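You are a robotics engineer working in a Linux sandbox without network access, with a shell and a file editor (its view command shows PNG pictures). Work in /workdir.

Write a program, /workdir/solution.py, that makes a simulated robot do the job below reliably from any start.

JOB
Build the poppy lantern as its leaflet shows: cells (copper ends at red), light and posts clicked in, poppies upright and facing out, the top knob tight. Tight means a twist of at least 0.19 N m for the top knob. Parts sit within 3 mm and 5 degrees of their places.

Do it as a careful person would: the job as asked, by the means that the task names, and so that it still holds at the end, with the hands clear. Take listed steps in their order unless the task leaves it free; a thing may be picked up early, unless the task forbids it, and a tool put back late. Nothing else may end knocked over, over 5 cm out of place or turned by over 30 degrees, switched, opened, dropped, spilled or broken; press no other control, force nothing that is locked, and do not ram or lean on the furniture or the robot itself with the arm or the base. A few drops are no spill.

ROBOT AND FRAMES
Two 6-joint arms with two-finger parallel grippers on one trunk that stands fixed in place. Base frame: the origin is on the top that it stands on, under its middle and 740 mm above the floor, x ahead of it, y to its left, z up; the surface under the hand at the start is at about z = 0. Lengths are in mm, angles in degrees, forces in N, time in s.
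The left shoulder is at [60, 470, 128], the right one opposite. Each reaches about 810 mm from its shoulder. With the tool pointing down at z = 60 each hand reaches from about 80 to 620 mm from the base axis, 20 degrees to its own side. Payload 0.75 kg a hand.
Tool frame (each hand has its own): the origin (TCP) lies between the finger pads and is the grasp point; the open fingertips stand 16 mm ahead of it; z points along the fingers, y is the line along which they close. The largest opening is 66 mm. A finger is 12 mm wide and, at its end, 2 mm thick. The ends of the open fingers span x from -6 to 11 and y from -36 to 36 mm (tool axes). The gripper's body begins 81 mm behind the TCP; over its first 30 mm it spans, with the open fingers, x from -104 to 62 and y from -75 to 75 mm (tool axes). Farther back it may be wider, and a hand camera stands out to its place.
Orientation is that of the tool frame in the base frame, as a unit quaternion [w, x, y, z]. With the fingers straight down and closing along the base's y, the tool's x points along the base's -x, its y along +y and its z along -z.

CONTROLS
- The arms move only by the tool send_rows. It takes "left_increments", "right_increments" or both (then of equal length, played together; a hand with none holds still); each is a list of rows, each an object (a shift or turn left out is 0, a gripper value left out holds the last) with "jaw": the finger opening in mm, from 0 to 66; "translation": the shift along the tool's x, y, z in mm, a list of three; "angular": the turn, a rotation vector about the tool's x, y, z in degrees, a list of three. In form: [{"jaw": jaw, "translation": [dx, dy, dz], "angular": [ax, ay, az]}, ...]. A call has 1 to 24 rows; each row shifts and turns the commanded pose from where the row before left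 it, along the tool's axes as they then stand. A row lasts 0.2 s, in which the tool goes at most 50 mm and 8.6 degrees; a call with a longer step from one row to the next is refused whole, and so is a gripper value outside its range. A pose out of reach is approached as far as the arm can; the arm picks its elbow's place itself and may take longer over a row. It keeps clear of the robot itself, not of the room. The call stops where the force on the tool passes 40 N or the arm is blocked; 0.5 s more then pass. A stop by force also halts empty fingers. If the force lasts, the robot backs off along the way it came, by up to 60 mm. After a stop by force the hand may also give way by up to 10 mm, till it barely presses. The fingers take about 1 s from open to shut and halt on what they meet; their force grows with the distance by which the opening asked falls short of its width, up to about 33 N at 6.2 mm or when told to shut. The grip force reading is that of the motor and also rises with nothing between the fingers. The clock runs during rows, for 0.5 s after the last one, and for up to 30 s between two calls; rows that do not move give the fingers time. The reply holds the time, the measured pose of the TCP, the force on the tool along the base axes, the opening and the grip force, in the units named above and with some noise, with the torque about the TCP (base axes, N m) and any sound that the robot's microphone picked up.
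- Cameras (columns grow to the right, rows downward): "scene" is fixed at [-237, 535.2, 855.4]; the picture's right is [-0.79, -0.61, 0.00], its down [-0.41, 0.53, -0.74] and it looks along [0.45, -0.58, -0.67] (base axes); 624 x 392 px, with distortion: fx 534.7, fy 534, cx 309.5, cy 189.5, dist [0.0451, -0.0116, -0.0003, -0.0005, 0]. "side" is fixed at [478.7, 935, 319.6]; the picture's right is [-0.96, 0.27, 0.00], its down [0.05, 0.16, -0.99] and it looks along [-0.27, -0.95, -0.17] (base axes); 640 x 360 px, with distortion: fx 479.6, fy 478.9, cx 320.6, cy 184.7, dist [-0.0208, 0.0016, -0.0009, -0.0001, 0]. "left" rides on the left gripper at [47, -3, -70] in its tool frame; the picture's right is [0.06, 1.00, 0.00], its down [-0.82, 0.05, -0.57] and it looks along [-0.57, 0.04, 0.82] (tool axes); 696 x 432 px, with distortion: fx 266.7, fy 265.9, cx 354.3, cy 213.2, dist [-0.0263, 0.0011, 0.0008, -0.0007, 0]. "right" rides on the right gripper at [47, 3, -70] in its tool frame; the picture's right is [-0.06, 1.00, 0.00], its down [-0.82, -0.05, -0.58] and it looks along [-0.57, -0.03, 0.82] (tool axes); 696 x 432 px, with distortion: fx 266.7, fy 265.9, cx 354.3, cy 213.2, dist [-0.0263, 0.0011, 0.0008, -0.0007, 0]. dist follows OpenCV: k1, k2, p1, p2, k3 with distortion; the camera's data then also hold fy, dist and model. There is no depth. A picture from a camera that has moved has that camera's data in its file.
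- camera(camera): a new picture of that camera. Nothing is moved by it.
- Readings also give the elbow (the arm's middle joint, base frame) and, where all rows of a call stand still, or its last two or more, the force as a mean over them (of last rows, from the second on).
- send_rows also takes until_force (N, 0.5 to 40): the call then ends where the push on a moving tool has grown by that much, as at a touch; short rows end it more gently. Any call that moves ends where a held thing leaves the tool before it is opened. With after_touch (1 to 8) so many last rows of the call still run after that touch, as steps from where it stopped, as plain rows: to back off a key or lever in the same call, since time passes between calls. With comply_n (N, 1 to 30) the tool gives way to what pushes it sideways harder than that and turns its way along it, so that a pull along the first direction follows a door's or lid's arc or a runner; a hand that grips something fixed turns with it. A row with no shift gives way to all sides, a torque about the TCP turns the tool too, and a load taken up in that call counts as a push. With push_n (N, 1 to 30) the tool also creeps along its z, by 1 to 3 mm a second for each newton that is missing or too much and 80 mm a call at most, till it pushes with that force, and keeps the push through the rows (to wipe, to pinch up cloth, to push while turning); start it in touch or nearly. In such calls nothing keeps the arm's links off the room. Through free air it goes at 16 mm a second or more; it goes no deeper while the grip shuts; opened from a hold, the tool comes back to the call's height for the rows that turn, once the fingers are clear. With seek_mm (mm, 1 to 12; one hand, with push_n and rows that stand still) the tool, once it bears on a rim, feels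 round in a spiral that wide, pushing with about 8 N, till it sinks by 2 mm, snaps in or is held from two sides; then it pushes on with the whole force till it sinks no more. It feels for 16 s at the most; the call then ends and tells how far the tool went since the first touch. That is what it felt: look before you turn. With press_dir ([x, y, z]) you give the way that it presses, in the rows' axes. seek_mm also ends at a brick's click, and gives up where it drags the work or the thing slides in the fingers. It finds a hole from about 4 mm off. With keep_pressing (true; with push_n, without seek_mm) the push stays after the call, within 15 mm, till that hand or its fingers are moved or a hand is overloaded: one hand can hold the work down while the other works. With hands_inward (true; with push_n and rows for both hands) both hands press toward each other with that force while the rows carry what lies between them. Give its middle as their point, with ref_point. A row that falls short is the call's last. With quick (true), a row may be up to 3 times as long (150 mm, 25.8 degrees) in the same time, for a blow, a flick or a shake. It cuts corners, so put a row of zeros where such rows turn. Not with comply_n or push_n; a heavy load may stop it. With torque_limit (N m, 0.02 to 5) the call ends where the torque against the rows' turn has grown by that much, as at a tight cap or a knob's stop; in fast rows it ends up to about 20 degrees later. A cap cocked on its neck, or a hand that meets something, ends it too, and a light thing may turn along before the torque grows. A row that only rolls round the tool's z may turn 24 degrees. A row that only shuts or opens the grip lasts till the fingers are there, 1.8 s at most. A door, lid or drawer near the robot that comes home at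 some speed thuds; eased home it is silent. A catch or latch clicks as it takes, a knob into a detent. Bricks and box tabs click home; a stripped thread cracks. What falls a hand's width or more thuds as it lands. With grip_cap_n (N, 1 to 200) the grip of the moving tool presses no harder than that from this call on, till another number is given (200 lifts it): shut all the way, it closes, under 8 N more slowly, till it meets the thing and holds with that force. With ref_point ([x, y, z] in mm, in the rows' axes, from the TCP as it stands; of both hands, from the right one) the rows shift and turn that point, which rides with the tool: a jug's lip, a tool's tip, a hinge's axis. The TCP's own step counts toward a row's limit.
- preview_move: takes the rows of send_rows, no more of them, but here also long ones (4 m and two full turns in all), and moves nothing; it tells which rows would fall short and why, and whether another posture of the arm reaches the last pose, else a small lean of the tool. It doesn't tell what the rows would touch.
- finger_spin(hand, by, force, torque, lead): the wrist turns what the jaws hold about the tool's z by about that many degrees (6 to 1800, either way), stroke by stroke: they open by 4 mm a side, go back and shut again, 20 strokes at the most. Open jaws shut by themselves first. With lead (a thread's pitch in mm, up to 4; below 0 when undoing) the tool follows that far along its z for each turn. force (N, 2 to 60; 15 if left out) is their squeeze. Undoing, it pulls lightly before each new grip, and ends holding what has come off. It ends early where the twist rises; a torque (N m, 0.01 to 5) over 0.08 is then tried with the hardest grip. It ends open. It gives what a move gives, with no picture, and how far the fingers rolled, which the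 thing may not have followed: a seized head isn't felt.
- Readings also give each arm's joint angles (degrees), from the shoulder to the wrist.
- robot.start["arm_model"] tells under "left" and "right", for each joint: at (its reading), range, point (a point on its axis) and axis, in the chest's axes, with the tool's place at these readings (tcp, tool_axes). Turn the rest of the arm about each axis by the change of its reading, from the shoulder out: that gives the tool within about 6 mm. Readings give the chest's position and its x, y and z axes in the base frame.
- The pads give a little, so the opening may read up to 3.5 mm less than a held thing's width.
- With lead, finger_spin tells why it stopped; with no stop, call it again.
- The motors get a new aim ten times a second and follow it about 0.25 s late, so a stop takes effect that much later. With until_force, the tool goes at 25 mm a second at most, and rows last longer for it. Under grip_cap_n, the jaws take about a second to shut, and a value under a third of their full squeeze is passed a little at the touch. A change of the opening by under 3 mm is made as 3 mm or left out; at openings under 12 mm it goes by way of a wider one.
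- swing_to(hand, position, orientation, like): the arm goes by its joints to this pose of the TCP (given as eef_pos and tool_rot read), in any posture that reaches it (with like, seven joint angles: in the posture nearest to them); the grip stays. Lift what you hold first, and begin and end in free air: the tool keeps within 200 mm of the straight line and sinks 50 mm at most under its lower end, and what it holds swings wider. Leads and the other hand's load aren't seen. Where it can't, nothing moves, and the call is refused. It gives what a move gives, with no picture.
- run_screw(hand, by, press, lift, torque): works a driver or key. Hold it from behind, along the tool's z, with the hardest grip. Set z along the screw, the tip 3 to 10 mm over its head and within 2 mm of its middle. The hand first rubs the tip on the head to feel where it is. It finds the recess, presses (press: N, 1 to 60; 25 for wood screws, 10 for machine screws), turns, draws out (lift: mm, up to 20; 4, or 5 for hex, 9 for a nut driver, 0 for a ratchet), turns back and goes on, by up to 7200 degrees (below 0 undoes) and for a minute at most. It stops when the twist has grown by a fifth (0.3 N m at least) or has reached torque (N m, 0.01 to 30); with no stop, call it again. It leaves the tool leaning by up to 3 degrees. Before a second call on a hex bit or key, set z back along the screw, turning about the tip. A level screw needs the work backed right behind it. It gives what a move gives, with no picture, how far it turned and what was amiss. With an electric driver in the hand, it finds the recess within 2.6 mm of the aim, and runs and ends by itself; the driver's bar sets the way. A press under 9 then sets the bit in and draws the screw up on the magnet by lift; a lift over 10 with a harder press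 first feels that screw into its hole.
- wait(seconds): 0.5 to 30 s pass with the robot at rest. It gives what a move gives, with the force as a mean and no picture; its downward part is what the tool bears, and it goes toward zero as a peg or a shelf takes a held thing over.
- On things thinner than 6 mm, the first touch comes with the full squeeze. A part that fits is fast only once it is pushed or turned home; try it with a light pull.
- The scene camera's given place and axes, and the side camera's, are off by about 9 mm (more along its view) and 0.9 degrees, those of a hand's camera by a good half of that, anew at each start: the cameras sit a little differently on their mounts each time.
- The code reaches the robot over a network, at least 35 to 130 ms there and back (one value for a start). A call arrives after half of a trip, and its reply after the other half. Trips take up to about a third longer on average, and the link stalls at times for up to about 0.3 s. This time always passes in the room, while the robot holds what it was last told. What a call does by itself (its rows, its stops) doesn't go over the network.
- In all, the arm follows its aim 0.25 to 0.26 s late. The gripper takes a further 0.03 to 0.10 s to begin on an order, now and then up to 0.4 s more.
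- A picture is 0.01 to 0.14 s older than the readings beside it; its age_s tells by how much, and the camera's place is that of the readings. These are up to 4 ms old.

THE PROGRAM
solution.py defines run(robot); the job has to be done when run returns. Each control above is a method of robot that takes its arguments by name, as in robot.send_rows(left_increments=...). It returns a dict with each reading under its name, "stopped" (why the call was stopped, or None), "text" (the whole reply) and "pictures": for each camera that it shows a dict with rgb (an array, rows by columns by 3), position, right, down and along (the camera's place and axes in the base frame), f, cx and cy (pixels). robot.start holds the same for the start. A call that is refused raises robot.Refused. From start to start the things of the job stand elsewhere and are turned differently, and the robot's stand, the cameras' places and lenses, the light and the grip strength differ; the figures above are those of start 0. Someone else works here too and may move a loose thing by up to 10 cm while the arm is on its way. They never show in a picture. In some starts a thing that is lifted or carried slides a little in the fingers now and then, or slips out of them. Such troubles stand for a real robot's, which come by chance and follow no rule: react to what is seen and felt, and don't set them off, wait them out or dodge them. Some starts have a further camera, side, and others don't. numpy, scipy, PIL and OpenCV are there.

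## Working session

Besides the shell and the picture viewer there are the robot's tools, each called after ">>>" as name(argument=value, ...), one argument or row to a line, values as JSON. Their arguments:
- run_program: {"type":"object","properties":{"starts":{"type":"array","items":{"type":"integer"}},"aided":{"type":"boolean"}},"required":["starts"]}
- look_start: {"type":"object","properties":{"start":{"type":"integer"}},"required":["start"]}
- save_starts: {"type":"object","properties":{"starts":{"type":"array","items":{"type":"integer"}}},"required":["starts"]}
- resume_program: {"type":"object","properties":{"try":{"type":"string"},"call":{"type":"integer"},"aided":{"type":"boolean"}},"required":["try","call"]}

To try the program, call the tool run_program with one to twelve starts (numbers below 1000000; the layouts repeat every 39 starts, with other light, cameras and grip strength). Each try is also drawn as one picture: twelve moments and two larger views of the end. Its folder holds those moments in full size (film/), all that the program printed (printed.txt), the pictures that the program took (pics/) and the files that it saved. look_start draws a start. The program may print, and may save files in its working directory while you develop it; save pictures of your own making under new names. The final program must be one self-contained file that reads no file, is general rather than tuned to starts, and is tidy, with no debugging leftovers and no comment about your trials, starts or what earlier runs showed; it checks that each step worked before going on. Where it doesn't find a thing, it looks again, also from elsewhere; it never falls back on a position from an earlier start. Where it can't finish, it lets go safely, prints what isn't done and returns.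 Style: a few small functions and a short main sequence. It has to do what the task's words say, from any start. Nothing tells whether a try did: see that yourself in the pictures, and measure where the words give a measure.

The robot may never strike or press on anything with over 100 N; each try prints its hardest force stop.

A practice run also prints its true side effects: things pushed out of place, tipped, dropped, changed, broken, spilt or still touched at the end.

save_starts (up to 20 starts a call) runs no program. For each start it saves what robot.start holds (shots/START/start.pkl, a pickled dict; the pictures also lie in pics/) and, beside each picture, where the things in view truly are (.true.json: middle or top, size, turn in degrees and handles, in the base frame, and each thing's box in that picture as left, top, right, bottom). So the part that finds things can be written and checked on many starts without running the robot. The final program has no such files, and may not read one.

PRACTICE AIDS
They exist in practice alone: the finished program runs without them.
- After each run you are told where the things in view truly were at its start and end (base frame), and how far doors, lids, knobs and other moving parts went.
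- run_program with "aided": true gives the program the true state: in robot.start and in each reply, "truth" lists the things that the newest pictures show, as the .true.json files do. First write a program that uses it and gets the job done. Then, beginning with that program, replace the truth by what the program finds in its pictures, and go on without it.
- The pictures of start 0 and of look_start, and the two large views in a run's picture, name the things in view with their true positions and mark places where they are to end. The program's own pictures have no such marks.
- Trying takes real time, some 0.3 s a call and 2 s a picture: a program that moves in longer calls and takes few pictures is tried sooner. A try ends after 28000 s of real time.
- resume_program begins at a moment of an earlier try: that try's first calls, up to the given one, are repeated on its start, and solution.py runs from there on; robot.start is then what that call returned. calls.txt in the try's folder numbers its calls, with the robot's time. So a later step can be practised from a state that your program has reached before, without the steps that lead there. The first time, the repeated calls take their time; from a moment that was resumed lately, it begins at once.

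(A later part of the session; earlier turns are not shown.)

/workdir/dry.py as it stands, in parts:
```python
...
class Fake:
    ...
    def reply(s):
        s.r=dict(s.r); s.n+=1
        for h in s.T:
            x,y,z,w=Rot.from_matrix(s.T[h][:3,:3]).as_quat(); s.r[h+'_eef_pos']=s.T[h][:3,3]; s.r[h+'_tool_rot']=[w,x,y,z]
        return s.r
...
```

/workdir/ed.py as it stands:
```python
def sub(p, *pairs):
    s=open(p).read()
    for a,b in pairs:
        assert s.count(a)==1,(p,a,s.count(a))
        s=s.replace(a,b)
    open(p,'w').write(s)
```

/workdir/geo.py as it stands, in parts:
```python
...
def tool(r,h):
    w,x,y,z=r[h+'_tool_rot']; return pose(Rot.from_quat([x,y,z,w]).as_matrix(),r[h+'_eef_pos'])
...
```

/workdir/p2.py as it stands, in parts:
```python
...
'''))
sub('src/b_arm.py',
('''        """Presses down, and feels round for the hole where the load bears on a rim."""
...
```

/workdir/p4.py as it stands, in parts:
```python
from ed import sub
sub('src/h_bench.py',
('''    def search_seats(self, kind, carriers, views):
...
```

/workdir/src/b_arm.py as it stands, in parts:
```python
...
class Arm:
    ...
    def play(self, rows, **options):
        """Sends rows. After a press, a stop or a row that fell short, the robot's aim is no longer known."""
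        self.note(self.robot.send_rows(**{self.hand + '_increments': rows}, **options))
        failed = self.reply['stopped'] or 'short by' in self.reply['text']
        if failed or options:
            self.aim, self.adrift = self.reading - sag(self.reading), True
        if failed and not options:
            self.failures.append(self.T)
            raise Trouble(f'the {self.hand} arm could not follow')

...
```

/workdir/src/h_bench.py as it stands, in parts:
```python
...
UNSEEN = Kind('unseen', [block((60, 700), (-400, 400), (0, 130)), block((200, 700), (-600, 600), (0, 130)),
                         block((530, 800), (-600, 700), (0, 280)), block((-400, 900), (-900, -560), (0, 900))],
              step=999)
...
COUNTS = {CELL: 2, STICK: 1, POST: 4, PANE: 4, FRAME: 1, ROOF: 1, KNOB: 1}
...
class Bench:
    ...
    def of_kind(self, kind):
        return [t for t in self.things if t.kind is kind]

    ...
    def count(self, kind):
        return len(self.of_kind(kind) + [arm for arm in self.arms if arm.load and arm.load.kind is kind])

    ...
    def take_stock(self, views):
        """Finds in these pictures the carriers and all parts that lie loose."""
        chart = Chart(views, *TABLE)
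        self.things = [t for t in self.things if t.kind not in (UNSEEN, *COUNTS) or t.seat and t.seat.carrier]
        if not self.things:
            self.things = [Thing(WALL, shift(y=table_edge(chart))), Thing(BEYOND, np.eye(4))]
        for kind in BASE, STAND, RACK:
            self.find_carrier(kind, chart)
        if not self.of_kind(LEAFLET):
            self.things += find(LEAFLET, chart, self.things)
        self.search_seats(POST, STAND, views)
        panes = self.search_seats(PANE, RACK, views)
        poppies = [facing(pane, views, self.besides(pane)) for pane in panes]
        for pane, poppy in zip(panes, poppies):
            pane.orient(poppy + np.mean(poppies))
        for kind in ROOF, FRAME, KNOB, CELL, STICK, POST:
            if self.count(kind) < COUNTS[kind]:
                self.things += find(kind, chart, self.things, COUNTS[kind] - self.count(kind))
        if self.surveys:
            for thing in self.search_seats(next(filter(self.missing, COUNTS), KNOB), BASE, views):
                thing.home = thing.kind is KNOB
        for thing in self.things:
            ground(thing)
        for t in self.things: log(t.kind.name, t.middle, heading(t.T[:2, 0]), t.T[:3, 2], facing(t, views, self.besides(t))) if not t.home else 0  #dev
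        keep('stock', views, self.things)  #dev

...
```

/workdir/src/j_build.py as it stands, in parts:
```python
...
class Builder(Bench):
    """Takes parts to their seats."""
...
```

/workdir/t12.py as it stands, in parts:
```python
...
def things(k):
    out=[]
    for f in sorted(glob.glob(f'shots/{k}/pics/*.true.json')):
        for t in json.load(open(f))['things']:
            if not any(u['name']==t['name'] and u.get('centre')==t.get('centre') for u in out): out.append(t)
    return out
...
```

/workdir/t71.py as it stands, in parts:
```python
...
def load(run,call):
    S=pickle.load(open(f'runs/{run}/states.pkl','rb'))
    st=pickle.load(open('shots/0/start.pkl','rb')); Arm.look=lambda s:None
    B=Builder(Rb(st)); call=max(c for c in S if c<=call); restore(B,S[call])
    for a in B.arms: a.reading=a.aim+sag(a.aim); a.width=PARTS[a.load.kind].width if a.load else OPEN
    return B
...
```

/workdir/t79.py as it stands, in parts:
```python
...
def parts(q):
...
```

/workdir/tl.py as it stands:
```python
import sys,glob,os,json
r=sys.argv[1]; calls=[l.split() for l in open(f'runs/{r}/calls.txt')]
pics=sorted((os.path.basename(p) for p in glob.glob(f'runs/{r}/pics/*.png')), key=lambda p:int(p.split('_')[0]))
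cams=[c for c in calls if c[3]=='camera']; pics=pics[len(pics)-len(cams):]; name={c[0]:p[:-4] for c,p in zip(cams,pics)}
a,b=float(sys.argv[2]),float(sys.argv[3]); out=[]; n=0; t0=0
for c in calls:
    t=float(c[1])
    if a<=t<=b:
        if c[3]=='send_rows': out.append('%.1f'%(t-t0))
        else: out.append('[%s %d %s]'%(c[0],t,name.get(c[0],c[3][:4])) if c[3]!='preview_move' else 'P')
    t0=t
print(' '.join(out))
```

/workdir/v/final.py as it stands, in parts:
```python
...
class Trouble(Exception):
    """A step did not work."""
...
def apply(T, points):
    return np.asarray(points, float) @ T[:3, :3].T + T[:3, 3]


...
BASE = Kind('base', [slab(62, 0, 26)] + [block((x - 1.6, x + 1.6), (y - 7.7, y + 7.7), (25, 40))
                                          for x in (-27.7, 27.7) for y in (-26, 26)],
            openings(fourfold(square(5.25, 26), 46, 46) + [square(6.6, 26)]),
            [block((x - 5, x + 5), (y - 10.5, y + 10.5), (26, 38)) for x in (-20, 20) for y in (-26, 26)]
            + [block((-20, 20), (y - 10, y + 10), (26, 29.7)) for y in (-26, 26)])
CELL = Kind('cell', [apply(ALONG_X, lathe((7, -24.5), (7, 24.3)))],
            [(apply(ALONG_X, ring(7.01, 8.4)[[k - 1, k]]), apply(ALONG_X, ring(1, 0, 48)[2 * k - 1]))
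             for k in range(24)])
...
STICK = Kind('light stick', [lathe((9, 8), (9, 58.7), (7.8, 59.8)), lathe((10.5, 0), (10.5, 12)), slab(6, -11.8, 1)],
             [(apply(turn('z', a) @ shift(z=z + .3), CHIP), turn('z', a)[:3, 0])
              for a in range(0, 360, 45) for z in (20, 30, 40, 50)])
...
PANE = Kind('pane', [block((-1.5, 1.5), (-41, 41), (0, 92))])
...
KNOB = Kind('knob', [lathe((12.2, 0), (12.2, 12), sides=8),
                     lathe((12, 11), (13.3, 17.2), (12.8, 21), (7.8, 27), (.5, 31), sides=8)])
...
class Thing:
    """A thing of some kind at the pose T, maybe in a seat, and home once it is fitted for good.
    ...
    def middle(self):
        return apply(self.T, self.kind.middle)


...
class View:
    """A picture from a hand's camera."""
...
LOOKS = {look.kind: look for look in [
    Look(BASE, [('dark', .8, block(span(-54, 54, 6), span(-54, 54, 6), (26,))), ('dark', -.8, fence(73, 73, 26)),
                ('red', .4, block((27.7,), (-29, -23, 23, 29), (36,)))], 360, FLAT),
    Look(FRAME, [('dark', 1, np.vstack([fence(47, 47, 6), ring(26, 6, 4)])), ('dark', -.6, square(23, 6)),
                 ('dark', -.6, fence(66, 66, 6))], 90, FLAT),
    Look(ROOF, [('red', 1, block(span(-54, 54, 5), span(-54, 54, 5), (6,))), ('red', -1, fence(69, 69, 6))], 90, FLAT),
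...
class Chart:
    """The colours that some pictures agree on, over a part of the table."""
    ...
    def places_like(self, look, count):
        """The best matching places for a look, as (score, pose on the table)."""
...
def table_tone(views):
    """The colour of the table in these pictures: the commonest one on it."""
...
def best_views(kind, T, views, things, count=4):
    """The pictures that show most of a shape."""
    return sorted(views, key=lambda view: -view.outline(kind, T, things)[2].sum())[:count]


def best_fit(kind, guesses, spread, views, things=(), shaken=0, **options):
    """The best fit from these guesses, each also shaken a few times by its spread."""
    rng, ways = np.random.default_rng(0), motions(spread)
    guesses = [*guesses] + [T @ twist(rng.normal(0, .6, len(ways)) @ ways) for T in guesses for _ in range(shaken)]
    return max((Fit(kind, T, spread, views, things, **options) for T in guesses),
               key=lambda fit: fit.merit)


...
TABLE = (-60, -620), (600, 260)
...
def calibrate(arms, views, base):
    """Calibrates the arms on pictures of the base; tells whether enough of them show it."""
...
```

```bash
cd /workdir; cat res.sh; cat build.sh; cat src/x_dev.py; cat src/e1.txt; head -c 1500 t94.py; echo; head -c 1200 t93.py; sed -n 946,1024p solution.py; sed -n 598,727p solution.py
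```

```text
#!/bin/bash
# res.sh RUN CALL [extra.py] : build a dev program that goes on with the job from that checkpoint
cd /workdir; cat > src/y8.py <<F
def main(robot):
    global Builder
    B = Builder(robot); restore(B, pickle.load(open('/workdir/runs/$1/states.pkl', 'rb'))[$2])
    B.surveyed = lambda: True
    Builder = lambda r: B
    job(robot)
F
[ -n "$3" ] && cat $3 >> src/y8.py
./build.sh y8
#!/bin/bash
# build.sh y3  => dev build with that main
cd /workdir; cat src/[a-w]_*.py src/x_dev.py src/$1.py > solution.py; python -c "import solution"
import pickle, time, traceback, io, os, sys
np.set_printoptions(suppress=True, linewidth=250, precision=2)
REC = []; NOTES = []
def log(*a):
    s = ' '.join(str(np.round(x, 2) if isinstance(x, (float, np.floating)) else x) for x in a)
    print(' '.join(s.replace('[ ', '[').replace('[ ', '[').replace('[ ', '[').split()).rjust(0) if not s.startswith(' ') else ' ' + ' '.join(s.split()).replace('[ ', '['), flush=True)
class Spy:
    def __init__(s, robot): s.robot, s.start, s.Refused, s.n, s.known, s.where, s.tcp = robot, robot.start, robot.Refused, 0, set(robot.start), {}, {}; s.cells = {}; s.old = {}; s.track(robot.start)
    def track(s, r):
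        for h in 'left', 'right':
            if h + '_eef_pos' in r: s.tcp[h] = np.array(r[h + '_eef_pos'])
        for t in r.get('truth') or []:
            if 'centre' not in t or t['name'].split()[-1] not in 'base pane frame roof cell stick post knob rack stand'.split(): continue
            c = np.array(t['centre'], float); old = s.where.setdefault(t['name'], []); full = len(old) >= {'poppy pane': 4, 'grooved post': 4, 'lantern cell': 2}.get(t['name'], 1)
            d = min((norm(c - o) for o in old), default=1e3)
            if t['name'] == 'lantern cell' and 33 < c[2] < 42 and min(norm(c - p) for p in s.tcp.values()) > 60: s.cells[tuple((c[:2] / 25).round())] = t
            if d > 8:
                if full and c[2] < 110 and min(norm(c - p) for p in s.tcp.values()) > 110 and norm(c[:2] - s.where.get('lantern base', [np.zeros(3)])[-1][:2]) > 75 * (t['name'] != 'lantern base') - 1: log('TRUTH moved', t['name'], min(old, key=lambda o: norm(c - o)), '->', c, 'tilt', t['tilt'], 'call', s.n)
                old.append(c)
    def __getattr__(s, name):
        def call(**k):
            r = getattr(s.robot, name)(**k); s.n += 1; s.last = r
            if name == 'camera': s.track(r)
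            else: s.track({a: b for a, b in r.items() if a != 'truth'})
            extra = {a: b for a, b in r.items() if a not in s.known and a not in ('truth', 'taken') and 'allow a turn' not in a and 'mean force' not in a and not a.startswith('stopped in')}
            fresh = {a: b for a, b in extra.items() if not (isinstance(b, (str, int)) and a != 'heard' and s.old.get(a) == b)}; s.old.update(extra); extra = fresh
            if extra or r.get('stopped'): log('   CALL', s.n, name, str(r.get("stopped"))[:60] + str(r.get("stopped"))[115:260], *extra.values())
            return r
        return call
def keep(tag, views, items):
    REC.append((tag, [(cv2.imencode('.png', v.rgb)[1], v.arm.hand, v.T.copy(), v.tool.copy(), v.focus, v.centre, v.dist, v.arm.width, v.arm.wood, v.arm.mount, [(k.name, g) for k, g in v.load]) for v in views], [(t.kind.name, t.T.copy()) for t in items]))
ALL = {k.name: k for k in list(globals().values()) if isinstance(k, Kind)}
STATES = {}
def checkpoint(B):
    pack = lambda t: t and dict(kind=t.kind.name, T=t.T, grip=t.grip, home=t.home, front=t.front, misses=list(t.misses), hops=t.hops, seat=t.seat and (t.seat.carrier and t.seat.carrier.kind.name, t.seat.place, t.seat.depth))
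    STATES[B.robot.n] = dict(things=[pack(t) for t in B.things], arms=[dict(offsets=a.offsets, mount=a.mount, wood=a.wood, aim=a.aim, lead=a.lead, adrift=a.adrift, load=pack(a.load)) for a in B.arms])
def restore(B, st):
    def unpack(d):
        if d is None: return None
        t = Thing(ALL[d['kind']], d['T'], d['seat']); t.grip, t.home, t.front, t.misses = d['grip'], d['home'], d.get('front', .5), d.get('misses', []); t.hops = d.get('hops', 0); return t
    B.things = [unpack(d) for d in st['things']]
    for t in B.things:
        if t.seat: t.seat = Seat(t.seat[0] and B.of_kind(ALL[t.seat[0]])[0], *t.seat[1:])
    for a, d in zip(B.arms, st['arms']): a.__dict__.update(d, load=unpack(d['load']))
    for a in B.arms: a.look()
    B.surveys = 1
job = run
def run(robot):
    spy = Spy(robot)
    try: main(spy)
    except Exception: traceback.print_exc(file=sys.stdout)
    for t in spy.cells.values(): log('CELL', t['centre'], t['tilt'], t['foot_top_z'], t['yaw'])
    pickle.dump(REC, open('rec.pkl', 'wb')); pickle.dump(STATES, open('states.pkl', 'wb'))
    for _ in range(30): print(' ' * 90)
OFFS = [(3.5, 0), (0, -3.2), (-2, 2)]
_push = push_home
def push_home(arm, T, start, press):
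    if OFFS:
        T[:2, 3] += OFFS.pop(0); arm.settle(shift(z=start) @ T, FINGERTIP, .4)
    return _push(arm, T, start, press)
from t71 import *
import re
out=[]
for run in sorted(glob.glob('runs/03[5-7]_*')+glob.glob('runs/041_*')):
    try: S=pickle.load(open(run+'/states.pkl','rb'))
    except Exception: continue
    L=open(run+'/printed.txt').read()
    for m in re.finditer(r'PLACE lean (\S+) True call (\d+)\n(.*?)(?=\nP[LI][AC])',L,flags=re.S):
        st=S[int(m.group(2))]; ld=[a['load'] for a in st['arms'] if a['load']][0]
        if ld['kind']!='light stick' or 'REPLAN' in m.group(3): continue
        B=load(run[5:],int(m.group(2))); arm,=[a for a in B.arms if a.load]; t=arm.load
        P=Planner(B,t); seat,=B.empty_seats(STICK,(BASE,),t); o=P.options(seat.T,12,P.here)
        if not o: continue
        (c,tw),=o.values(); T=seat.T@tw@inv(t.grip)
        g=P.spaces[arm].clearance(placed(T,hand_balls(17)))
        z=re.findall(r' z \S+ \[.*?\] \[\S+ \S+ (\S+?) ?\]',m.group(3)); zg=apply(inv(t.grip),FINGERTIP)[2]
        out.append((round(g,1),round(float(m.group(1))),round(zg),round(float(z[-1])),'ok' if 'snap' in m.group(3) else 'XX',m.group(3).count(' seek [')))
for o in sorted(out): print(*o,end=' | ')

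from dev import *
import re
out=[]
for run in sorted(glob.glob('runs/03[5-7]_*')+glob.glob('runs/041_*')):
    try: S=pickle.load(open(run+'/states.pkl','rb'))
    except Exception: continue
    L=open(run+'/printed.txt').read()
    for m in re.finditer(r'PLACE lean (\S+) True call (\d+)\n(.*?)(?=\nP[LI][AC])',L,flags=re.S):
        st=S[int(m.group(2))]; ld=[a['load'] for a in st['arms'] if a['load']][0]
        if ld['kind']!='cell' or 'REPLAN' in m.group(3): continue
        best=None
        for tw in PARTS[CELL].twins:
            T=turn('y',-7)@tw@inv(ld['grip'])
            if best is None or abs(T[2,1])<abs(best[2,1]): best=T
        b=placed(best,hand_balls(13)); p=-(b[:,2]-b[:,3]).min()
        z=re.findall(r' z \S+ \[.*?\] \[\S+ \S+ (\S+?) ?\]',m.group(3))
        out.append((round(p,1),z[-1] if z else '',int('snap' in m.group(3)),round(float(m.group(1)))))
print(' '.join('%s:%s%s'%(p,z,'' if s else 'X') for p,z,s,l in sorted(out)))
# ---------------------------------------------------------------- calibration

TABLE = (-60, -620), (600, 260)
JOINT_ERROR, MOUNT_ERROR = [1.5, 1.5, 1.5, 3, 3, 3], [5, 5, 5, .5, .5, .5]


def sight_base(view, near):
    """The base as one uncalibrated picture shows it, within 15 cm of a place."""
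    chart = Chart([view], near[:2] - 150, near[:2] + 150)
    (_, place), = chart.places_like(LOOKS[BASE], 1)
    return best_fit(BASE, [place, place @ QUARTERS[1]], (6, 6, 10, 3, 3, 4), [view], shaken=2,
                    reaches=(14, 8, 4, 2.5), slack=.01)


def sight_tips(views):
    """The point between the open fingertips, in the frame of the camera that took these pictures."""
    fits = [best_fit(TIPS, [view.tool], (1.5, 2, 1.5, .3, .3, .3), [view], shaken=4, slack=.01) for view in views]
    return np.median([apply(inv(view.T) @ fit.T, FINGERTIP) for view, fit in zip(views, fits)], 0)


def adjust(arms, sights, tips, base):
    """Sets the arms' joint offsets and camera mounts so that all sights agree; returns the base's pose."""
    terms = []
    for view, fit in sights:
        quarter = turn('z', 90 * round(heading((inv(base) @ fit.T)[:2, 0]) / 90))
        noise = np.linalg.inv(fit.sure) + np.diag([.2, .2, .2, .07, .07, .07]) ** 2
        terms.append((view, inv(fit.T) @ view.T, quarter, np.linalg.inv(np.linalg.cholesky(noise))))
    spread = np.r_[40, 40, 10, np.tile(JOINT_ERROR + MOUNT_ERROR, len(arms))]

    def misfit(x):
        for arm, own in zip(arms, x[3:].reshape(-1, 12)):
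            arm.offsets, arm.mount = own[:6], MOUNT[arm.hand] @ twist(own[6:])
        T = base @ shift(*x[:2]) @ turn('z', x[2])
        for view, *_ in terms:
            view.place()
        return np.concatenate([W @ untwist(seen @ inv(view.T) @ T @ Q) for view, seen, Q, W in terms]
                              + [(apply(arm.mount, tip) - FINGERTIP) / (.5, .07, .7) for arm, tip in tips]
                              + [x / spread])

    x = least_squares(misfit, np.zeros(len(spread)), loss='soft_l1', x_scale=spread, max_nfev=25).x
    misfit(x)
    return base @ shift(*x[:2]) @ turn('z', x[2])


def calibrate(arms, views, base):
    """Calibrates the arms on pictures of the base; tells whether enough of them show it."""
    sights, tips = [(view, sight_base(view, base[:3, 3])) for view in views], []
    for _ in range(2):
        sights = [(view, fit) for view, fit in sights if fit.score > .58 and fit.seen > 100]
        if any(sum(view.arm is arm for view, _ in sights) < 6 for arm in arms):
            return False
        base = adjust(arms, sights, tips, base)
        for view in views:
            view.place()
        tips = [(arm, sight_tips([view for view in views if view.arm is arm])) for arm in arms]
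        sights = [(view, Fit(BASE, base, (3, 3, 3, 1, 1, 1), [view], reaches=(10, 5, 2.5), slack=.01))
                  for view in views]
    return True


# ---------------------------------------------------------------- moving about and looking

PARK = {'left': shift(300, 400, 300) @ DOWN, 'right': shift(320, -400, 290) @ DOWN}
OVERVIEW = {'right': [(330, -420, 90), (290, -300, 90), (340, -200, 90), (210, -90, 90), (180, -130, -90),
                      (340, -190, -90), (280, -280, -90)],
            'left': [(330, 140, -90), (200, 80, -90), (280, 60, 90)]}
SIGHTS = {'right': [(360, -430), (170, -330), (360, -230), (170, -170), (330, -60)],
          'left': [(170, 0), (360, 40), (250, 120)]}
UNSEEN = Kind('unseen', [block((60, 700), (-400, 400), (0, 130)), block((200, 700), (-600, 600), (0, 130)),
                         block((530, 800), (-600, 700), (0, 280)), block((-400, 900), (-900, -560), (0, 900))],
              step=999)
BEYOND = Kind('beyond', [block((150, 800), (250, 800), (0, 70)), block((520, 800), (200, 800), (0, 280))], step=999)
SEATS = {(STAND, POST): [(shift(0, y, 19), 12) for y in POST_SOCKETS],
         (RACK, PANE): [(shift(x, 0, 5.5), 14) for x in RACK_SLOTS],
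         (BASE, CELL): [(shift(0, y, 36) @ turn('y', -7), 15) for y in (-26, 26)],
         (BASE, STICK): [(shift(z=26.5), 12)],
         (BASE, POST): [(Q @ shift(46, 46, 26), 12) for Q in QUARTERS],
         (BASE, PANE): [(Q @ shift(46, 0, 27), 102) for Q in QUARTERS],
         (BASE, FRAME): [(shift(z=120.4), 9)],

LINEAR = (np.arange(256, dtype=np.float32) / 255) ** 2.2
COLOURS = 'red', 'blue', 'copper', 'yellow', 'wood', 'dark', 'pale'


def ramp(x, zero, one):
    return np.clip((x - zero) / (one - zero), 0, 1)


def sample(image, uv, way=cv2.INTER_LINEAR):
    uv = uv.astype(np.float32)
    return cv2.remap(image, uv[..., 0], uv[..., 1], way, borderMode=cv2.BORDER_REPLICATE)


class View:
    """A picture from a hand's camera."""

    def __init__(self, arm, picture):
        self.arm, self.rgb = arm, np.ascontiguousarray(picture['rgb'], np.uint8)
        self.focus = np.array([picture['f'], picture['fy']])
        self.centre, self.dist = np.array([picture['cx'], picture['cy']]), picture['dist']
        axes = Rotation.from_matrix(np.array([picture['right'], picture['down'], picture['along']]).T)
        self.reading = inverse(arm.hand, pose(axes.as_matrix(), picture['position']) @ inv(MOUNT[arm.hand]))
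        self.fingers = hand_kind(round(arm.width))
        self.load = [(arm.load.kind, arm.load.grip)] if arm.load else []
        self.place()

    def place(self):
        self.tool = forward(self.arm.hand, self.reading + self.arm.offsets)
        self.T = self.tool @ self.arm.mount

    def anchor(self, shape, T, things):
        """Corrects the camera's pose by a shape that stands at T; tells whether the picture shows it."""
        fit = Fit(shape, T, (.7, .7, .7, .25, .25, .25), [self], things, (4, 2.5), .01)
        if fit.score > .5:
            self.T, self.tool = T @ inv(fit.T) @ self.T, T @ inv(fit.T) @ self.tool
        return fit.score > .5

    def moved(self, tool):
        """The same camera on an open hand elsewhere, to tell what it would show."""
        view = copy.copy(self)
        view.tool, view.T, view.fingers, view.load = tool, tool @ self.arm.mount, hand_kind(OPEN), []
        return view

    @functools.lru_cache(4)
    def light(self):
        return cv2.LUT(self.rgb, LINEAR)

    def tones(self):
        return np.log(cv2.GaussianBlur(self.rgb.astype(np.float32), (0, 0), .7) + 4)

    def colours(self):
        """How much each pixel has of each of COLOURS, judged against the table's; last, where the sight is free."""
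        r, g, b = np.moveaxis(self.tones() - self.arm.wood, 2, 0)
        r, b = r - g, b - g
        grey = ramp(r, -.04, -.1) * ramp(r, -.4, -.3) * ramp(b, .04, .12)
        free = np.ones(g.shape, np.float32)
        for solid in self.fingers.solids[:2] + [apply(grip, s) for kind, grip in self.load for s in kind.solids]:
            corners = self.pixels(apply(inv(self.arm.mount), solid))[0]
            cv2.fillConvexPoly(free, cv2.convexHull(corners.round().astype(np.int32)), 0)
        colours = dict(red=ramp(r, .25, .5) * ramp(b, -.1, .05), blue=ramp(r, -.3, -.45),
                       copper=ramp(r, .06, .2) * ramp(b, -.05, -.2),
                       yellow=ramp(b + 1.5 * r, -.06, -.2) * ramp(r, .02, -.04) * ramp(g, -.2, .1),
                       wood=ramp(np.hypot(r, b), .14, .07) * ramp(g, -1.1, -.8),
                       dark=grey * ramp(g, -.1, -.35), pale=grey * ramp(g, -.3, 0))
        free = 255 * cv2.erode(free, np.ones((7, 7)))
        return np.dstack([(colours[name] * free).astype(np.uint8) for name in COLOURS] + [free.astype(np.uint8)])

    def colours_at(self, points):
        """The colours at a grid of points; all zero where they are not in the picture."""
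        uv, inside = self.pixels(apply(inv(self.T), points))
        return sample(self.colours, uv) * (inside[..., None] / np.float32(255))

    def pixels(self, points):
        """The pixels of points in the camera's frame, and which of them lie in the picture."""
        x, y = (points[..., k] / np.maximum(points[..., 2], 1) for k in (0, 1))
        k1, k2, p1, p2, _ = self.dist
        r = np.minimum(x * x + y * y, 4)
        gain = 1 + r * (k1 + r * k2)
        uv = np.stack([x * gain + 2 * p1 * x * y + p2 * (r + 2 * x * x),
                       y * gain + 2 * p2 * x * y + p1 * (r + 2 * y * y)], -1) * self.focus + self.centre
        inside = (points[..., 2] > 10) & (uv > 3).all(-1) & (uv < np.array(self.rgb.shape[1::-1]) - 4).all(-1)
        return uv, inside

    def clear(self, points, things, sought=None):
        """Which points neither these things hide, nor the hand, nor its load, unless that is what is sought."""
        free = np.ones(len(points), bool)
        hand = [] if sought is TIPS else [(self.fingers, self.tool)]
        load = [(kind, self.tool @ grip) for kind, grip in self.load if sought not in (kind, FOOT)]
        for kind, T in hand + load + [(t.kind, t.T) for t in things]:
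            eye, local = apply(inv(T), self.T[:3, 3]), apply(inv(T), points)
            free &= ~kind.hides(eye, local, .8 if kind is self.fingers else -.3)
        return free

    def outline(self, kind, T, things):
        """Where a thing's edges should show: pixels, normals, weights, and their shift per twist of the thing."""
        seen = inv(self.T) @ T
        i = kind.outline(inv(seen)[:3, 3])
        i = i[self.pixels(apply(seen, kind.points[i]))[1]]
        i = i[self.clear(apply(T, kind.points[i]), things, kind)]
        points = apply(seen, kind.points[i])
        uv = self.pixels(points)[0]
        along = self.pixels(apply(seen, kind.points[i] + .1 * kind.pieces[i]))[0] - uv
        length = norm(along, axis=1) + 1e-9
        normal = along[:, ::-1] * (1, -1) / length[:, None]
        across = np.c_[normal, -(normal * points[:, :2]).sum(1) / points[:, 2]] * self.focus[0] / points[:, 2:]
        across = across @ seen[:3, :3]
        return uv, normal, np.minimum(1, length / .3), np.c_[across, np.radians(np.cross(kind.points[i], across))]

    def worth(self, kind, T, spread, things):
        """How much the picture can tell of a thing's pose."""
        _, _, weight, moves = self.outline(kind, T, things)
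        moves = moves @ motions(spread).T
        return np.linalg.slogdet(np.eye(len(spread)) + moves.T * weight @ moves / 200)[1]

    def edges(self, uv, normal, reach):
        """At which offsets along each normal the picture has edges, and how clear they are, from 0 to 1."""
        t = np.arange(-reach - 1, reach + 1.01, .5)
        line, along = uv[:, None] + t[:, None] * normal[:, None], normal[:, None, ::-1] * (1, -1)
        profile = sum(sample(self.light(), line + k * along, cv2.INTER_CUBIC) for k in (-1, 0, 1)) / 3
        slope = norm(profile[:, 3:] - profile[:, :-3], axis=2)
        level = norm(profile[:, 4:-1] + profile[:, 1:-4], axis=2) / 2
        before, here, after = slope[:, :-2], slope[:, 1:-1], slope[:, 2:]
        peak = (here > before) & (here >= after)
        offset = t[2:-3] + .25 + .25 * peak * (before - after) / np.where(peak, before - 2 * here + after, -1)
        strength = (here / (.06 * (level + .002) ** .6)) ** 3
        return offset, peak * strength / (1 + strength)
```

```bash
cd /workdir; cat > t95.py <<'E'
"""offline replay of the first surveys of an unaided run: lists the stick/cell/knob candidates"""
import sys, glob, json, os, pickle, importlib
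import numpy as np
from PIL import Image
S = importlib.import_module(os.environ.get('MOD','final_v4'))
globals().update(vars(S)); __name__ = '__main__' if sys.argv[0].endswith('t95.py') else 't95'
np.set_printoptions(suppress=True, precision=2, linewidth=200)
START = pickle.load(open(glob.glob('shots/*/start.pkl')[0],'rb'))
class Fake:
    start = START
    class Refused(Exception): pass
def pic(path):
    d = json.load(open(path[:-4]+'.json')); d['rgb'] = np.array(Image.open(path).convert('RGB')); return d
def files(run):
    return [p for p in sorted(glob.glob(f'runs/{run}/pics/*.png'), key=lambda p:int(os.path.basename(p).split('_')[0])) if not os.path.basename(p).startswith('000')]
def setup(run):
    B = Builder(Fake()); F = files(run); hand = lambda p: p.split('_')[-1][:-4]
    arms = {a.hand: a for a in B.arms}
    for a in B.arms: a.width = 66
    k = next(i for i,p in enumerate(F) if hand(p)=='left'); right = F[:k]; left = F[k:k+11]
    left = [p for p in left if hand(p)=='left']
    V = {p: View(arms[hand(p)], pic(p)) for p in right+left}
    over = [V[p] for p in right[:-8]] ; overl = [V[p] for p in left[:-8]]
    arms['right'].wood = table_tone(over); arms['left'].wood = table_tone(overl)
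    (_, base), = Chart(over, *TABLE).places_like(LOOKS[BASE], 1)
    ok = calibrate(B.arms, list(V.values()), base)
    return B, over+overl, F[k+len(left):], arms, ok
def cands(kind, chart, things, n=4):
    look = LOOKS[kind]; out=[]
    for match, place in chart.places_like(look, n):
        guesses = [place @ rest for rest in look.rests]
        views = best_views(kind, guesses[0], chart.views, things)
        fit = best_fit(kind, guesses, look.spread, views, things, shaken=8 // len(guesses))
        out.append((round(float(match),2), round(float(fit.score),2), round(float(fit.seen)), apply(fit.T, kind.middle).round()))
    return out
if __name__ == '__main__':
    run = sys.argv[1]
    B, views, rest, arms, ok = setup(run); print(ok, len(views))
    B.take_stock(views); B.surveys = 1
    print([(t.kind.name, t.middle.round()) for t in B.things if t.kind in COUNTS])
    others = [t for t in B.things if t.kind is not STICK]
    print(cands(STICK, Chart(views, *TABLE), others))
    for a,b in zip(sys.argv[2::2], sys.argv[3::2]):
        W = [View(arms[p.split('_')[-1][:-4]], pic(p)) for p in rest if int(a) <= int(os.path.basename(p).split('_')[0]) <= int(b)]
        print(a, b, len(W), cands(STICK, Chart(W, *TABLE), others))
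E
time python t95.py 057_start242 91 106 210 242
```

```text
True 9
[('post', array([ 288., -256.,   63.])), ('post', array([ 296., -372.,   63.])), ('post', array([ 291., -295.,   63.])), ('post', array([ 294., -333.,   63.])), ('pane', array([258.,  50.,  51.])), ('pane', array([183.,  36.,  51.])), ('pane', array([223.,  44.,  51.])), ('pane', array([147.,  30.,  52.])), ('roof', array([ 382., -150.,   17.])), ('top frame', array([ 403., -329.,   22.])), ('knob', array([343., -20.,  15.])), ('cell', array([ 116., -292.,    6.])), ('cell', array([ 242., -282.,   14.])), ('light stick', array([  -7., -322.,    9.]))]
[(0.93, 0.61, 446, array([  -7., -322.,    8.])), (0.67, 0.44, 104, array([177., 261.,  14.])), (0.4, 0.35, 372, array([ 209., -287.,   11.])), (0.4, 0.35, 412, array([ 218., -271.,   12.]))]
91 106 6 [(0.71, 0.49, 56, array([174., 259.,  14.])), (0.66, 0.46, 257, array([  18., -318.,   16.])), (0.41, 0.38, 275, array([ 225., -258.,   14.])), (0.4, 0.38, 234, array([ 234., -282.,   11.]))]
210 242 10 [(0.89, 0.48, 234, array([ -13., -322.,    7.])), (0.59, 0.36, 363, array([193., 240.,  10.])), (0.41, 0.36, 462, array([ 222., -299.,    8.])), (0.41, 0.33, 447, array([ 216., -333.,   15.]))]
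real	0m47.800s
user	1m1.185s
sys	0m0.247s
```

```bash
cd /workdir; cat > t96.py <<'E'
from t95 import *
import re
for run in sys.argv[1:]:
    try:
        B, views, rest, arms, ok = setup(run)
        B.take_stock(views); B.surveys = 1
    except Exception as e:
        print(run, 'ERR', repr(e)); continue
    lack = [k.name for k in (*LOOKS, PANE) if B.count(k) != COUNTS.get(k, 1)]
    chart = Chart(views, *TABLE); s = ''
    for kind in KNOB, STICK, CELL:
        others = [t for t in B.things if t.kind is not kind]
        c = cands(kind, chart, others, COUNTS[kind] + 2)
        s += ' | ' + kind.name[:5] + ' ' + ' '.join('%.2f+%.2f/%d@%d,%d' % (m, f, n, *p[:2]) for m, f, n, p in c if m > .45)
    print(run[4:], ok, lack, s, flush=True)
    pickle.dump(dict(arms=[(a.offsets, a.mount, a.wood) for a in B.arms], things=[(t.kind.name, t.T) for t in B.things]), open(f'v/cal_{run}.pkl', 'wb'))
E
export OMP_NUM_THREADS=1 OPENBLAS_NUM_THREADS=1
A=$(cd runs; ls -d 057_* 054_*); Bq=$(cd runs; ls -d 056_* 043_*); (timeout 570 python t96.py $A > v/a.txt 2>&1 &) ; timeout 570 python t96.py $Bq > v/b.txt 2>&1; sleep 3; cat v/a.txt v/b.txt
```

```text
start217 True []  | knob 0.89+0.63/106@474,40 0.69+0.52/56@452,-315 0.68+0.38/53@48,-14 | light 0.89+0.66/427@295,-366 0.77+0.44/164@230,240 | cell 0.96+0.71/150@180,-266 0.87+0.71/171@303,-313 0.49+0.39/158@221,-272
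start219 True []  | knob 0.93+0.75/101@405,80 0.71+0.45/110@368,-237 0.69+0.39/76@455,-252 | light 1.00+0.59/443@159,12 | cell 1.01+0.69/192@140,-115 0.85+0.75/183@257,-180 0.49+0.40/206@109,-124 0.48+0.42/185@116,-107
start220 True []  | knob 0.91+0.75/100@352,53 0.73+0.36/105@357,-241 0.64+0.32/77@446,-256 | light 0.89+0.54/490@239,-304 | cell 0.96+0.61/171@133,-184 0.87+0.70/181@259,-192 0.46+0.33/179@159,-206
start221 True []  | knob 0.90+0.75/113@409,167 0.66+0.20/49@41,-13 0.64+0.29/91@378,-302 | light 0.75+0.59/448@194,-276 | cell 1.04+0.62/169@123,-160 0.97+0.69/181@360,-166 0.49+0.31/189@116,-129 0.49+0.30/177@97,-157
start222 True []  | knob 0.93+0.70/113@483,85 0.64+0.28/61@36,-16 0.64+0.43/62@522,-366 | light 1.04+0.69/466@116,-229 | cell 1.04+0.77/198@71,-148 1.02+0.70/172@299,-192 0.50+0.40/176@100,-141 0.50+0.38/200@105,-159
start223 True []  | knob 0.86+0.68/104@458,27 0.69+0.43/112@379,-243 0.63+0.44/95@377,-279 | light 0.96+0.66/400@420,-383 | cell 0.97+0.66/175@155,-189 0.89+0.73/185@269,-247 0.48+0.47/173@126,-172 0.48+0.40/187@148,-167
start224 True []  | knob 0.93+0.70/97@421,36 0.70+0.34/86@399,-268 0.67+0.28/24@-38,179 | light 0.89+0.61/356@90,-78 | cell 1.03+0.75/187@103,-219 1.01+0.67/165@289,-205 0.50+0.38/174@128,-209 0.50+0.39/186@111,-236
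start225 True []  | knob 0.89+0.73/90@379,21 0.72+0.30/48@44,-17 0.71+0.28/70@468,-235 | light 0.84+0.67/420@221,-355 | cell 1.01+0.72/202@139,-242 0.98+0.66/175@254,-209 0.49+0.37/185@163,-220 0.49+0.35/196@141,-219
start234 True []  | knob 0.93+0.75/107@378,94 0.65+0.34/78@320,-316 0.63+0.42/46@369,-339 | light 0.95+0.68/482@408,-216 | cell 1.06+0.70/173@91,-112 1.02+0.73/161@129,-313 0.50+0.36/128@124,-282 0.50+0.34/159@103,-311
start235 True []  | knob 0.96+0.73/104@393,-12 0.67+0.40/71@350,-378 0.66+0.23/71@50,-16 | light 0.96+0.68/511@143,-131 0.73+0.33/365@197,194 0.48+0.44/77@199,268 | cell 1.03+0.63/173@45,-177 0.79+0.68/146@244,-347 0.69+0.52/84@235,227 0.57+0.56/161@243,-331
start236 True []  | knob 0.96+0.72/108@395,73 0.70+0.31/103@390,-286 0.68+0.25/73@479,-254 | light 0.92+0.68/374@325,-424 | cell 0.91+0.72/132@181,-45 0.90+0.74/179@289,-250
start237 True []  | knob 0.84+0.70/96@428,-33 0.69+0.28/95@344,-290 0.69+0.36/91@342,-276 | light 0.90+0.58/348@433,-436 0.72+0.45/149@179,250 | cell 0.99+0.69/174@57,-264 0.87+0.70/175@242,-281 0.50+0.36/164@60,-289 0.50+0.30/181@83,-263
start238 True []  | knob 0.91+0.70/107@442,24 0.68+0.35/93@392,-339 0.67+0.32/89@390,-361 | light 0.96+0.71/514@415,-266 0.74+0.39/138@240,257 | cell 0.98+0.69/184@265,-236 0.88+0.70/195@127,-249 0.49+0.33/149@266,-208 0.47+0.39/183@289,-234
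start239 True []  | knob 0.89+0.72/106@374,131 0.68+0.38/119@386,-215 0.67+0.29/24@-11,209 | light 1.03+0.69/319@411,-361 | cell 1.03+0.74/195@186,-212 1.01+0.69/168@216,-148 0.49+0.37/171@190,-155 0.49+0.43/167@187,-133
start200 True []  | knob 0.89+0.72/109@375,131 0.63+0.31/119@389,-214 0.60+0.49/61@443,-195 | light 1.05+0.71/386@412,-361 | cell 1.04+0.70/176@218,-148 1.02+0.74/193@188,-211 0.49+0.31/199@170,-220 0.49+0.32/176@195,-237
start201 True []  | knob 0.88+0.67/109@298,108 0.69+0.41/94@341,-247 0.68+0.42/76@430,-257 | light 0.88+0.71/467@161,-135 | cell 0.82+0.71/173@195,-185 0.81+0.70/171@238,-192
start202 True []  | knob 0.86+0.71/90@444,6 0.74+0.37/25@43,-11 0.67+0.23/5@-6,229 | light 0.81+0.60/379@260,-374 | cell 0.98+0.67/168@139,-85 0.87+0.68/192@248,-206 0.46+0.34/168@172,-82
start203 True []  | knob 0.92+0.75/86@343,-21 0.70+0.33/82@352,-327 0.65+0.28/59@45,-11 | light 1.02+0.67/406@-7,-322 0.72+0.48/157@178,246 | cell 0.95+0.69/136@115,-292 0.84+0.71/156@242,-283 0.47+0.35/142@118,-260 0.47+0.35/150@127,-261
start204 True []  | knob 0.85+0.74/98@485,-15 0.65+0.32/88@42,-18 0.64+0.52/47@481,-358 | light 0.92+0.66/487@170,-294 | cell 0.95+0.73/204@118,-217 0.91+0.72/178@297,-239 0.49+0.38/180@145,-206 0.49+0.40/199@129,-239
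start205 True []  | knob 0.87+0.72/94@432,108 0.67+0.25/54@42,-15 0.66+0.48/66@432,-259 | light 0.95+0.65/363@182,-374 | cell 0.87+0.72/177@237,-189 0.85+0.72/177@280,-189
start206 True []  | knob 0.92+0.73/107@376,103 0.59+0.37/104@333,-262 0.59+0.47/50@378,-284 | light 0.90+0.68/320@84,-77 | cell 1.03+0.73/176@156,-156 0.81+0.73/181@231,-218 0.49+0.46/177@187,-164
start207 True []  | knob 0.93+0.72/107@375,55 0.72+0.44/85@396,-266 0.70+0.42/79@397,-285 | light 0.81+0.67/358@365,-390 | cell 1.04+0.71/176@274,-168 0.97+0.73/170@119,-245 0.49+0.41/177@306,-174 0.49+0.43/156@112,-275
start226 True []  | knob 0.89+0.74/92@408,5 0.70+0.32/98@401,-272 0.67+0.26/71@484,-264 | light 0.80+0.61/465@207,-349 | cell 1.06+0.74/195@101,-155 0.90+0.66/170@347,-199 0.49+0.28/195@133,-150
start227 True []  | knob 0.85+0.66/104@404,54 0.65+0.42/35@420,-318 0.58+0.40/85@382,-287 | light 0.67+0.51/433@142,-346 | cell 0.94+0.63/180@95,-144 0.75+0.69/166@192,-239 0.46+0.35/169@76,-146 0.46+0.45/161@70,-165
start228 True []  | knob 0.91+0.66/116@483,85 0.75+0.39/82@399,-290 0.69+0.41/55@480,-294 | light 0.90+0.60/426@227,-404 | cell 0.98+0.71/176@133,-188 0.89+0.74/184@286,-240 0.46+0.37/197@109,-213 0.46+0.40/200@131,-221
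start229 True []  | knob 0.82+0.69/102@384,45 0.67+0.31/99@354,-256 0.60+0.45/63@397,-246 | light 0.84+0.69/433@248,-323 | cell 1.06+0.71/174@110,-171 0.88+0.73/177@225,-212 0.50+0.39/177@118,-137
start230 True []  | knob 0.89+0.69/103@466,-4 0.71+0.29/85@398,-301 0.68+0.31/62@487,-290 | light 0.82+0.58/479@233,-388 | cell 0.98+0.63/171@186,-206 0.88+0.62/179@244,-229 0.50+0.36/118@216,-204 0.49+0.32/179@193,-187
```

```bash
cd /workdir; cp -r src src_bak057; python - <<'E'
from ed import sub
sub('src/h_bench.py',
 ('''        """Finds in these pictures the carriers and all parts that lie loose."""
        chart = Chart(views, *TABLE)
        self.things = [t for t in self.things if t.kind not in (UNSEEN, *COUNTS) or t.seat and t.seat.carrier]
''','''        """Finds in these pictures the carriers and the missing parts; once work has begun, all loose parts."""
        chart, doubtful = Chart(views, *TABLE), (UNSEEN, *COUNTS) if self.last else (UNSEEN,)
        self.things = [t for t in self.things if t.kind not in doubtful or t.seat and t.seat.carrier]
'''))
sub('src/b_arm.py',
 ("""raise Trouble(f'the {self.hand} arm could not follow')""",
  """raise Trouble(f"the {self.hand} arm was halted ({self.reply['stopped'] or 'a row fell short'})")"""))
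E
python final.py /workdir/final_v5.py; diff final_v4.py final_v5.py
cat > t97.py <<'E'
from t95 import *
B, views, rest, arms, ok = setup('057_start242')
B.take_stock(views); B.surveys = 1
lack = lambda: [k.name for k in (*LOOKS, PANE) if B.count(k) != COUNTS.get(k, 1)]
print(lack(), [t.middle.round() for t in B.of_kind(STICK)])
W = [View(arms[p.split('_')[-1][:-4]], pic(p)) for p in rest if 91 <= int(os.path.basename(p).split('_')[0]) <= 106]
B.things.append(Thing(UNSEEN, np.eye(4))); B.take_stock(W)
print(lack(), [t.middle.round() for t in B.of_kind(STICK)], [t.kind.name for t in B.things])
E
MOD=final_v5 python t97.py
```

```text
1852 lines; long: []
never read: ['_', '__init__', 'run']
dev words: []
165c165
<             raise Trouble(f'the {self.hand} arm could not follow')
---
>             raise Trouble(f"the {self.hand} arm was halted ({self.reply['stopped'] or 'a row fell short'})")
1231,1233c1231,1233
<         """Finds in these pictures the carriers and all parts that lie loose."""
<         chart = Chart(views, *TABLE)
<         self.things = [t for t in self.things if t.kind not in (UNSEEN, *COUNTS) or t.seat and t.seat.carrier]
---
>         """Finds in these pictures the carriers and the missing parts; once work has begun, all loose parts."""
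>         chart, doubtful = Chart(views, *TABLE), (UNSEEN, *COUNTS) if self.last else (UNSEEN,)
>         self.things = [t for t in self.things if t.kind not in doubtful or t.seat and t.seat.carrier]
[] [array([  -7., -322.,    9.])]
[] [array([  -7., -322.,    9.])] ['wall', 'beyond', 'base', 'stand', 'rack', 'leaflet', 'post', 'post', 'post', 'post', 'pane', 'pane', 'pane', 'pane', 'roof', 'top frame', 'knob', 'cell', 'cell', 'light stick']
```

```bash
cd /workdir; python tl.py 057_start242 0 215; cat > t98.py <<'E'
from t95 import *
B = Builder(Fake()); arms = {a.hand: a for a in B.arms}
for p in files('057_start242')[:32]:
    v = View(arms[p.split('_')[-1][:-4]], pic(p)); print(os.path.basename(p)[:-4], v.tool[:3,3].round(), v.tool[:3,2].round(2))
E
python t98.py
```

```text
[1 0 swin] 1.4 [3 3 swin] 2.2 1.2 1.2 4.0 [8 11 010_right] 2.1 [10 13 012_right] 1.9 [12 15 014_right] 2.2 [14 18 017_right] 5.5 2.2 [17 26 021_right] 2.2 [19 28 023_right] 1.9 [21 30 026_right] 3.6 [23 34 028_right] 4.3 [25 38 031_right] 2.7 [27 41 033_right] 4.4 [29 45 036_right] 6.5 3.4 [32 55 040_right] 2.3 [34 58 043_right] 2.4 [36 60 045_right] 5.4 3.6 1.2 4.0 [41 74 052_left] 2.1 [43 77 054_left] 5.5 2.1 [46 84 058_left] 6.3 5.4 3.0 [50 99 064_left] 1.6 [52 101 066_left] 2.2 [54 103 069_left] 5.6 5.2 [57 114 073_left] 1.8 [59 116 076_left] 2.6 [61 119 078_left] 3.9 [63 122 081_left] 3.3 [65 126 083_left] 31.2 4.8 1.3 1.1 3.5 [71 168 091_right] 2.2 [73 170 093_right] 3.5 [75 174 095_right] 3.9 [77 178 098_right] 5.6 2.5 1.2 4.1 [82 191 104_left] 2.0 [84 193 106_left]
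010_right [ 330. -421.  274.] [ 0.01  0.   -1.  ]
012_right [ 288. -302.  271.] [-0.  0. -1.]
014_right [ 341. -202.  272.] [ 0.01  0.01 -1.  ]
017_right [210. -92. 274.] [ 0.    0.01 -1.  ]
021_right [ 182. -128.  268.] [ 0.   -0.01 -1.  ]
023_right [ 339. -193.  273.] [ 0.    0.01 -1.  ]
026_right [ 281. -277.  270.] [-0.  0. -1.]
028_right [ 212. -162.  225.] [-0.46  0.22 -0.86]
031_right [ 135. -319.  199.] [-0.07  0.82 -0.57]
033_right [ 208. -280.  180.] [-0.48  0.65 -0.59]
036_right [147. -91. 199.] [-0.18 -0.36 -0.91]
040_right [ -31. -252.  162.] [ 0.66  0.58 -0.48]
043_right [   7. -170.  205.] [ 0.63  0.23 -0.74]
045_right [  93. -140.  245.] [ 0.31  0.03 -0.95]
052_left [331. 141. 274.] [ 0. -0. -1.]
054_left [202.  78. 267.] [-0.    0.01 -1.  ]
058_left [277.  60. 274.] [ 0. -0. -1.]
064_left [112. -99. 267.] [ 0.11 -0.33 -0.94]
066_left [129. -73. 215.] [ 0.04 -0.44 -0.9 ]
069_left [123.  -7. 182.] [ 0.14 -0.7  -0.7 ]
073_left [261. -19. 195.] [-0.66 -0.5  -0.55]
076_left [189.  -0. 203.] [-0.39 -0.63 -0.67]
078_left [164. -87. 258.] [-0.23 -0.36 -0.9 ]
081_left [162.  38. 186.] [-0.03 -0.81 -0.59]
083_left [120. -59. 187.] [ 0.01 -0.56 -0.83]
091_right [ 372. -399.  246.] [-0.13 -0.29 -0.95]
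093_right [ 272. -317.  224.] [-0.51 -0.17 -0.85]
095_right [ 336. -201.  263.] [ 0.14 -0.3  -0.94]
098_right [230. -67. 263.] [ 0.52  0.01 -0.85]
104_left [372. 135. 266.] [-0.07 -0.54 -0.84]
106_left [303. 179. 293.] [-0.27 -0.39 -0.88]
111_right [ 119. -290.   75.] [ 0.  0. -1.]
```

```bash
cd /workdir; python - <<'E'
from ed import sub
sub('t95.py', ("over = [V[p] for p in right[:-8]] ; overl = [V[p] for p in left[:-8]]", "down = lambda v: v.tool[2,2] < -.999 and abs(v.tool[2,3]-270) < 12\n    over = [V[p] for p in right[:7] if down(V[p])] ; overl = [V[p] for p in left[:3] if down(V[p])]"))
E
cat >> t97.py <<'E'
print(len(views), cands(STICK, Chart(views, *TABLE), [t for t in B.things if t.kind is not STICK]))
E
MOD=final_v5 python t97.py & MOD=final_v4 python t97.py > v/a.txt; wait; echo v4; cat v/a.txt
```

```text
['light stick'] []
[] [array([174., 259.,  14.])] ['wall', 'beyond', 'base', 'stand', 'rack', 'leaflet', 'post', 'post', 'post', 'post', 'pane', 'pane', 'pane', 'pane', 'roof', 'top frame', 'knob', 'cell', 'cell', 'light stick']
10 [(0.97, 0.44, 484, array([ -12., -319.,    7.])), (0.66, 0.44, 104, array([177., 261.,  14.])), (0.4, 0.36, 474, array([ 219., -274.,   14.])), (0.4, 0.34, 449, array([ 219., -297.,   12.]))]
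v4
['light stick'] []
[] [array([174., 259.,  14.])] ['wall', 'beyond', 'base', 'stand', 'rack', 'leaflet', 'post', 'post', 'post', 'post', 'pane', 'pane', 'pane', 'pane', 'roof', 'top frame', 'knob', 'cell', 'cell', 'light stick']
10 [(0.97, 0.44, 484, array([ -12., -319.,    7.])), (0.66, 0.44, 104, array([177., 261.,  14.])), (0.4, 0.36, 474, array([ 219., -274.,   14.])), (0.4, 0.34, 449, array([ 219., -297.,   12.]))]
```

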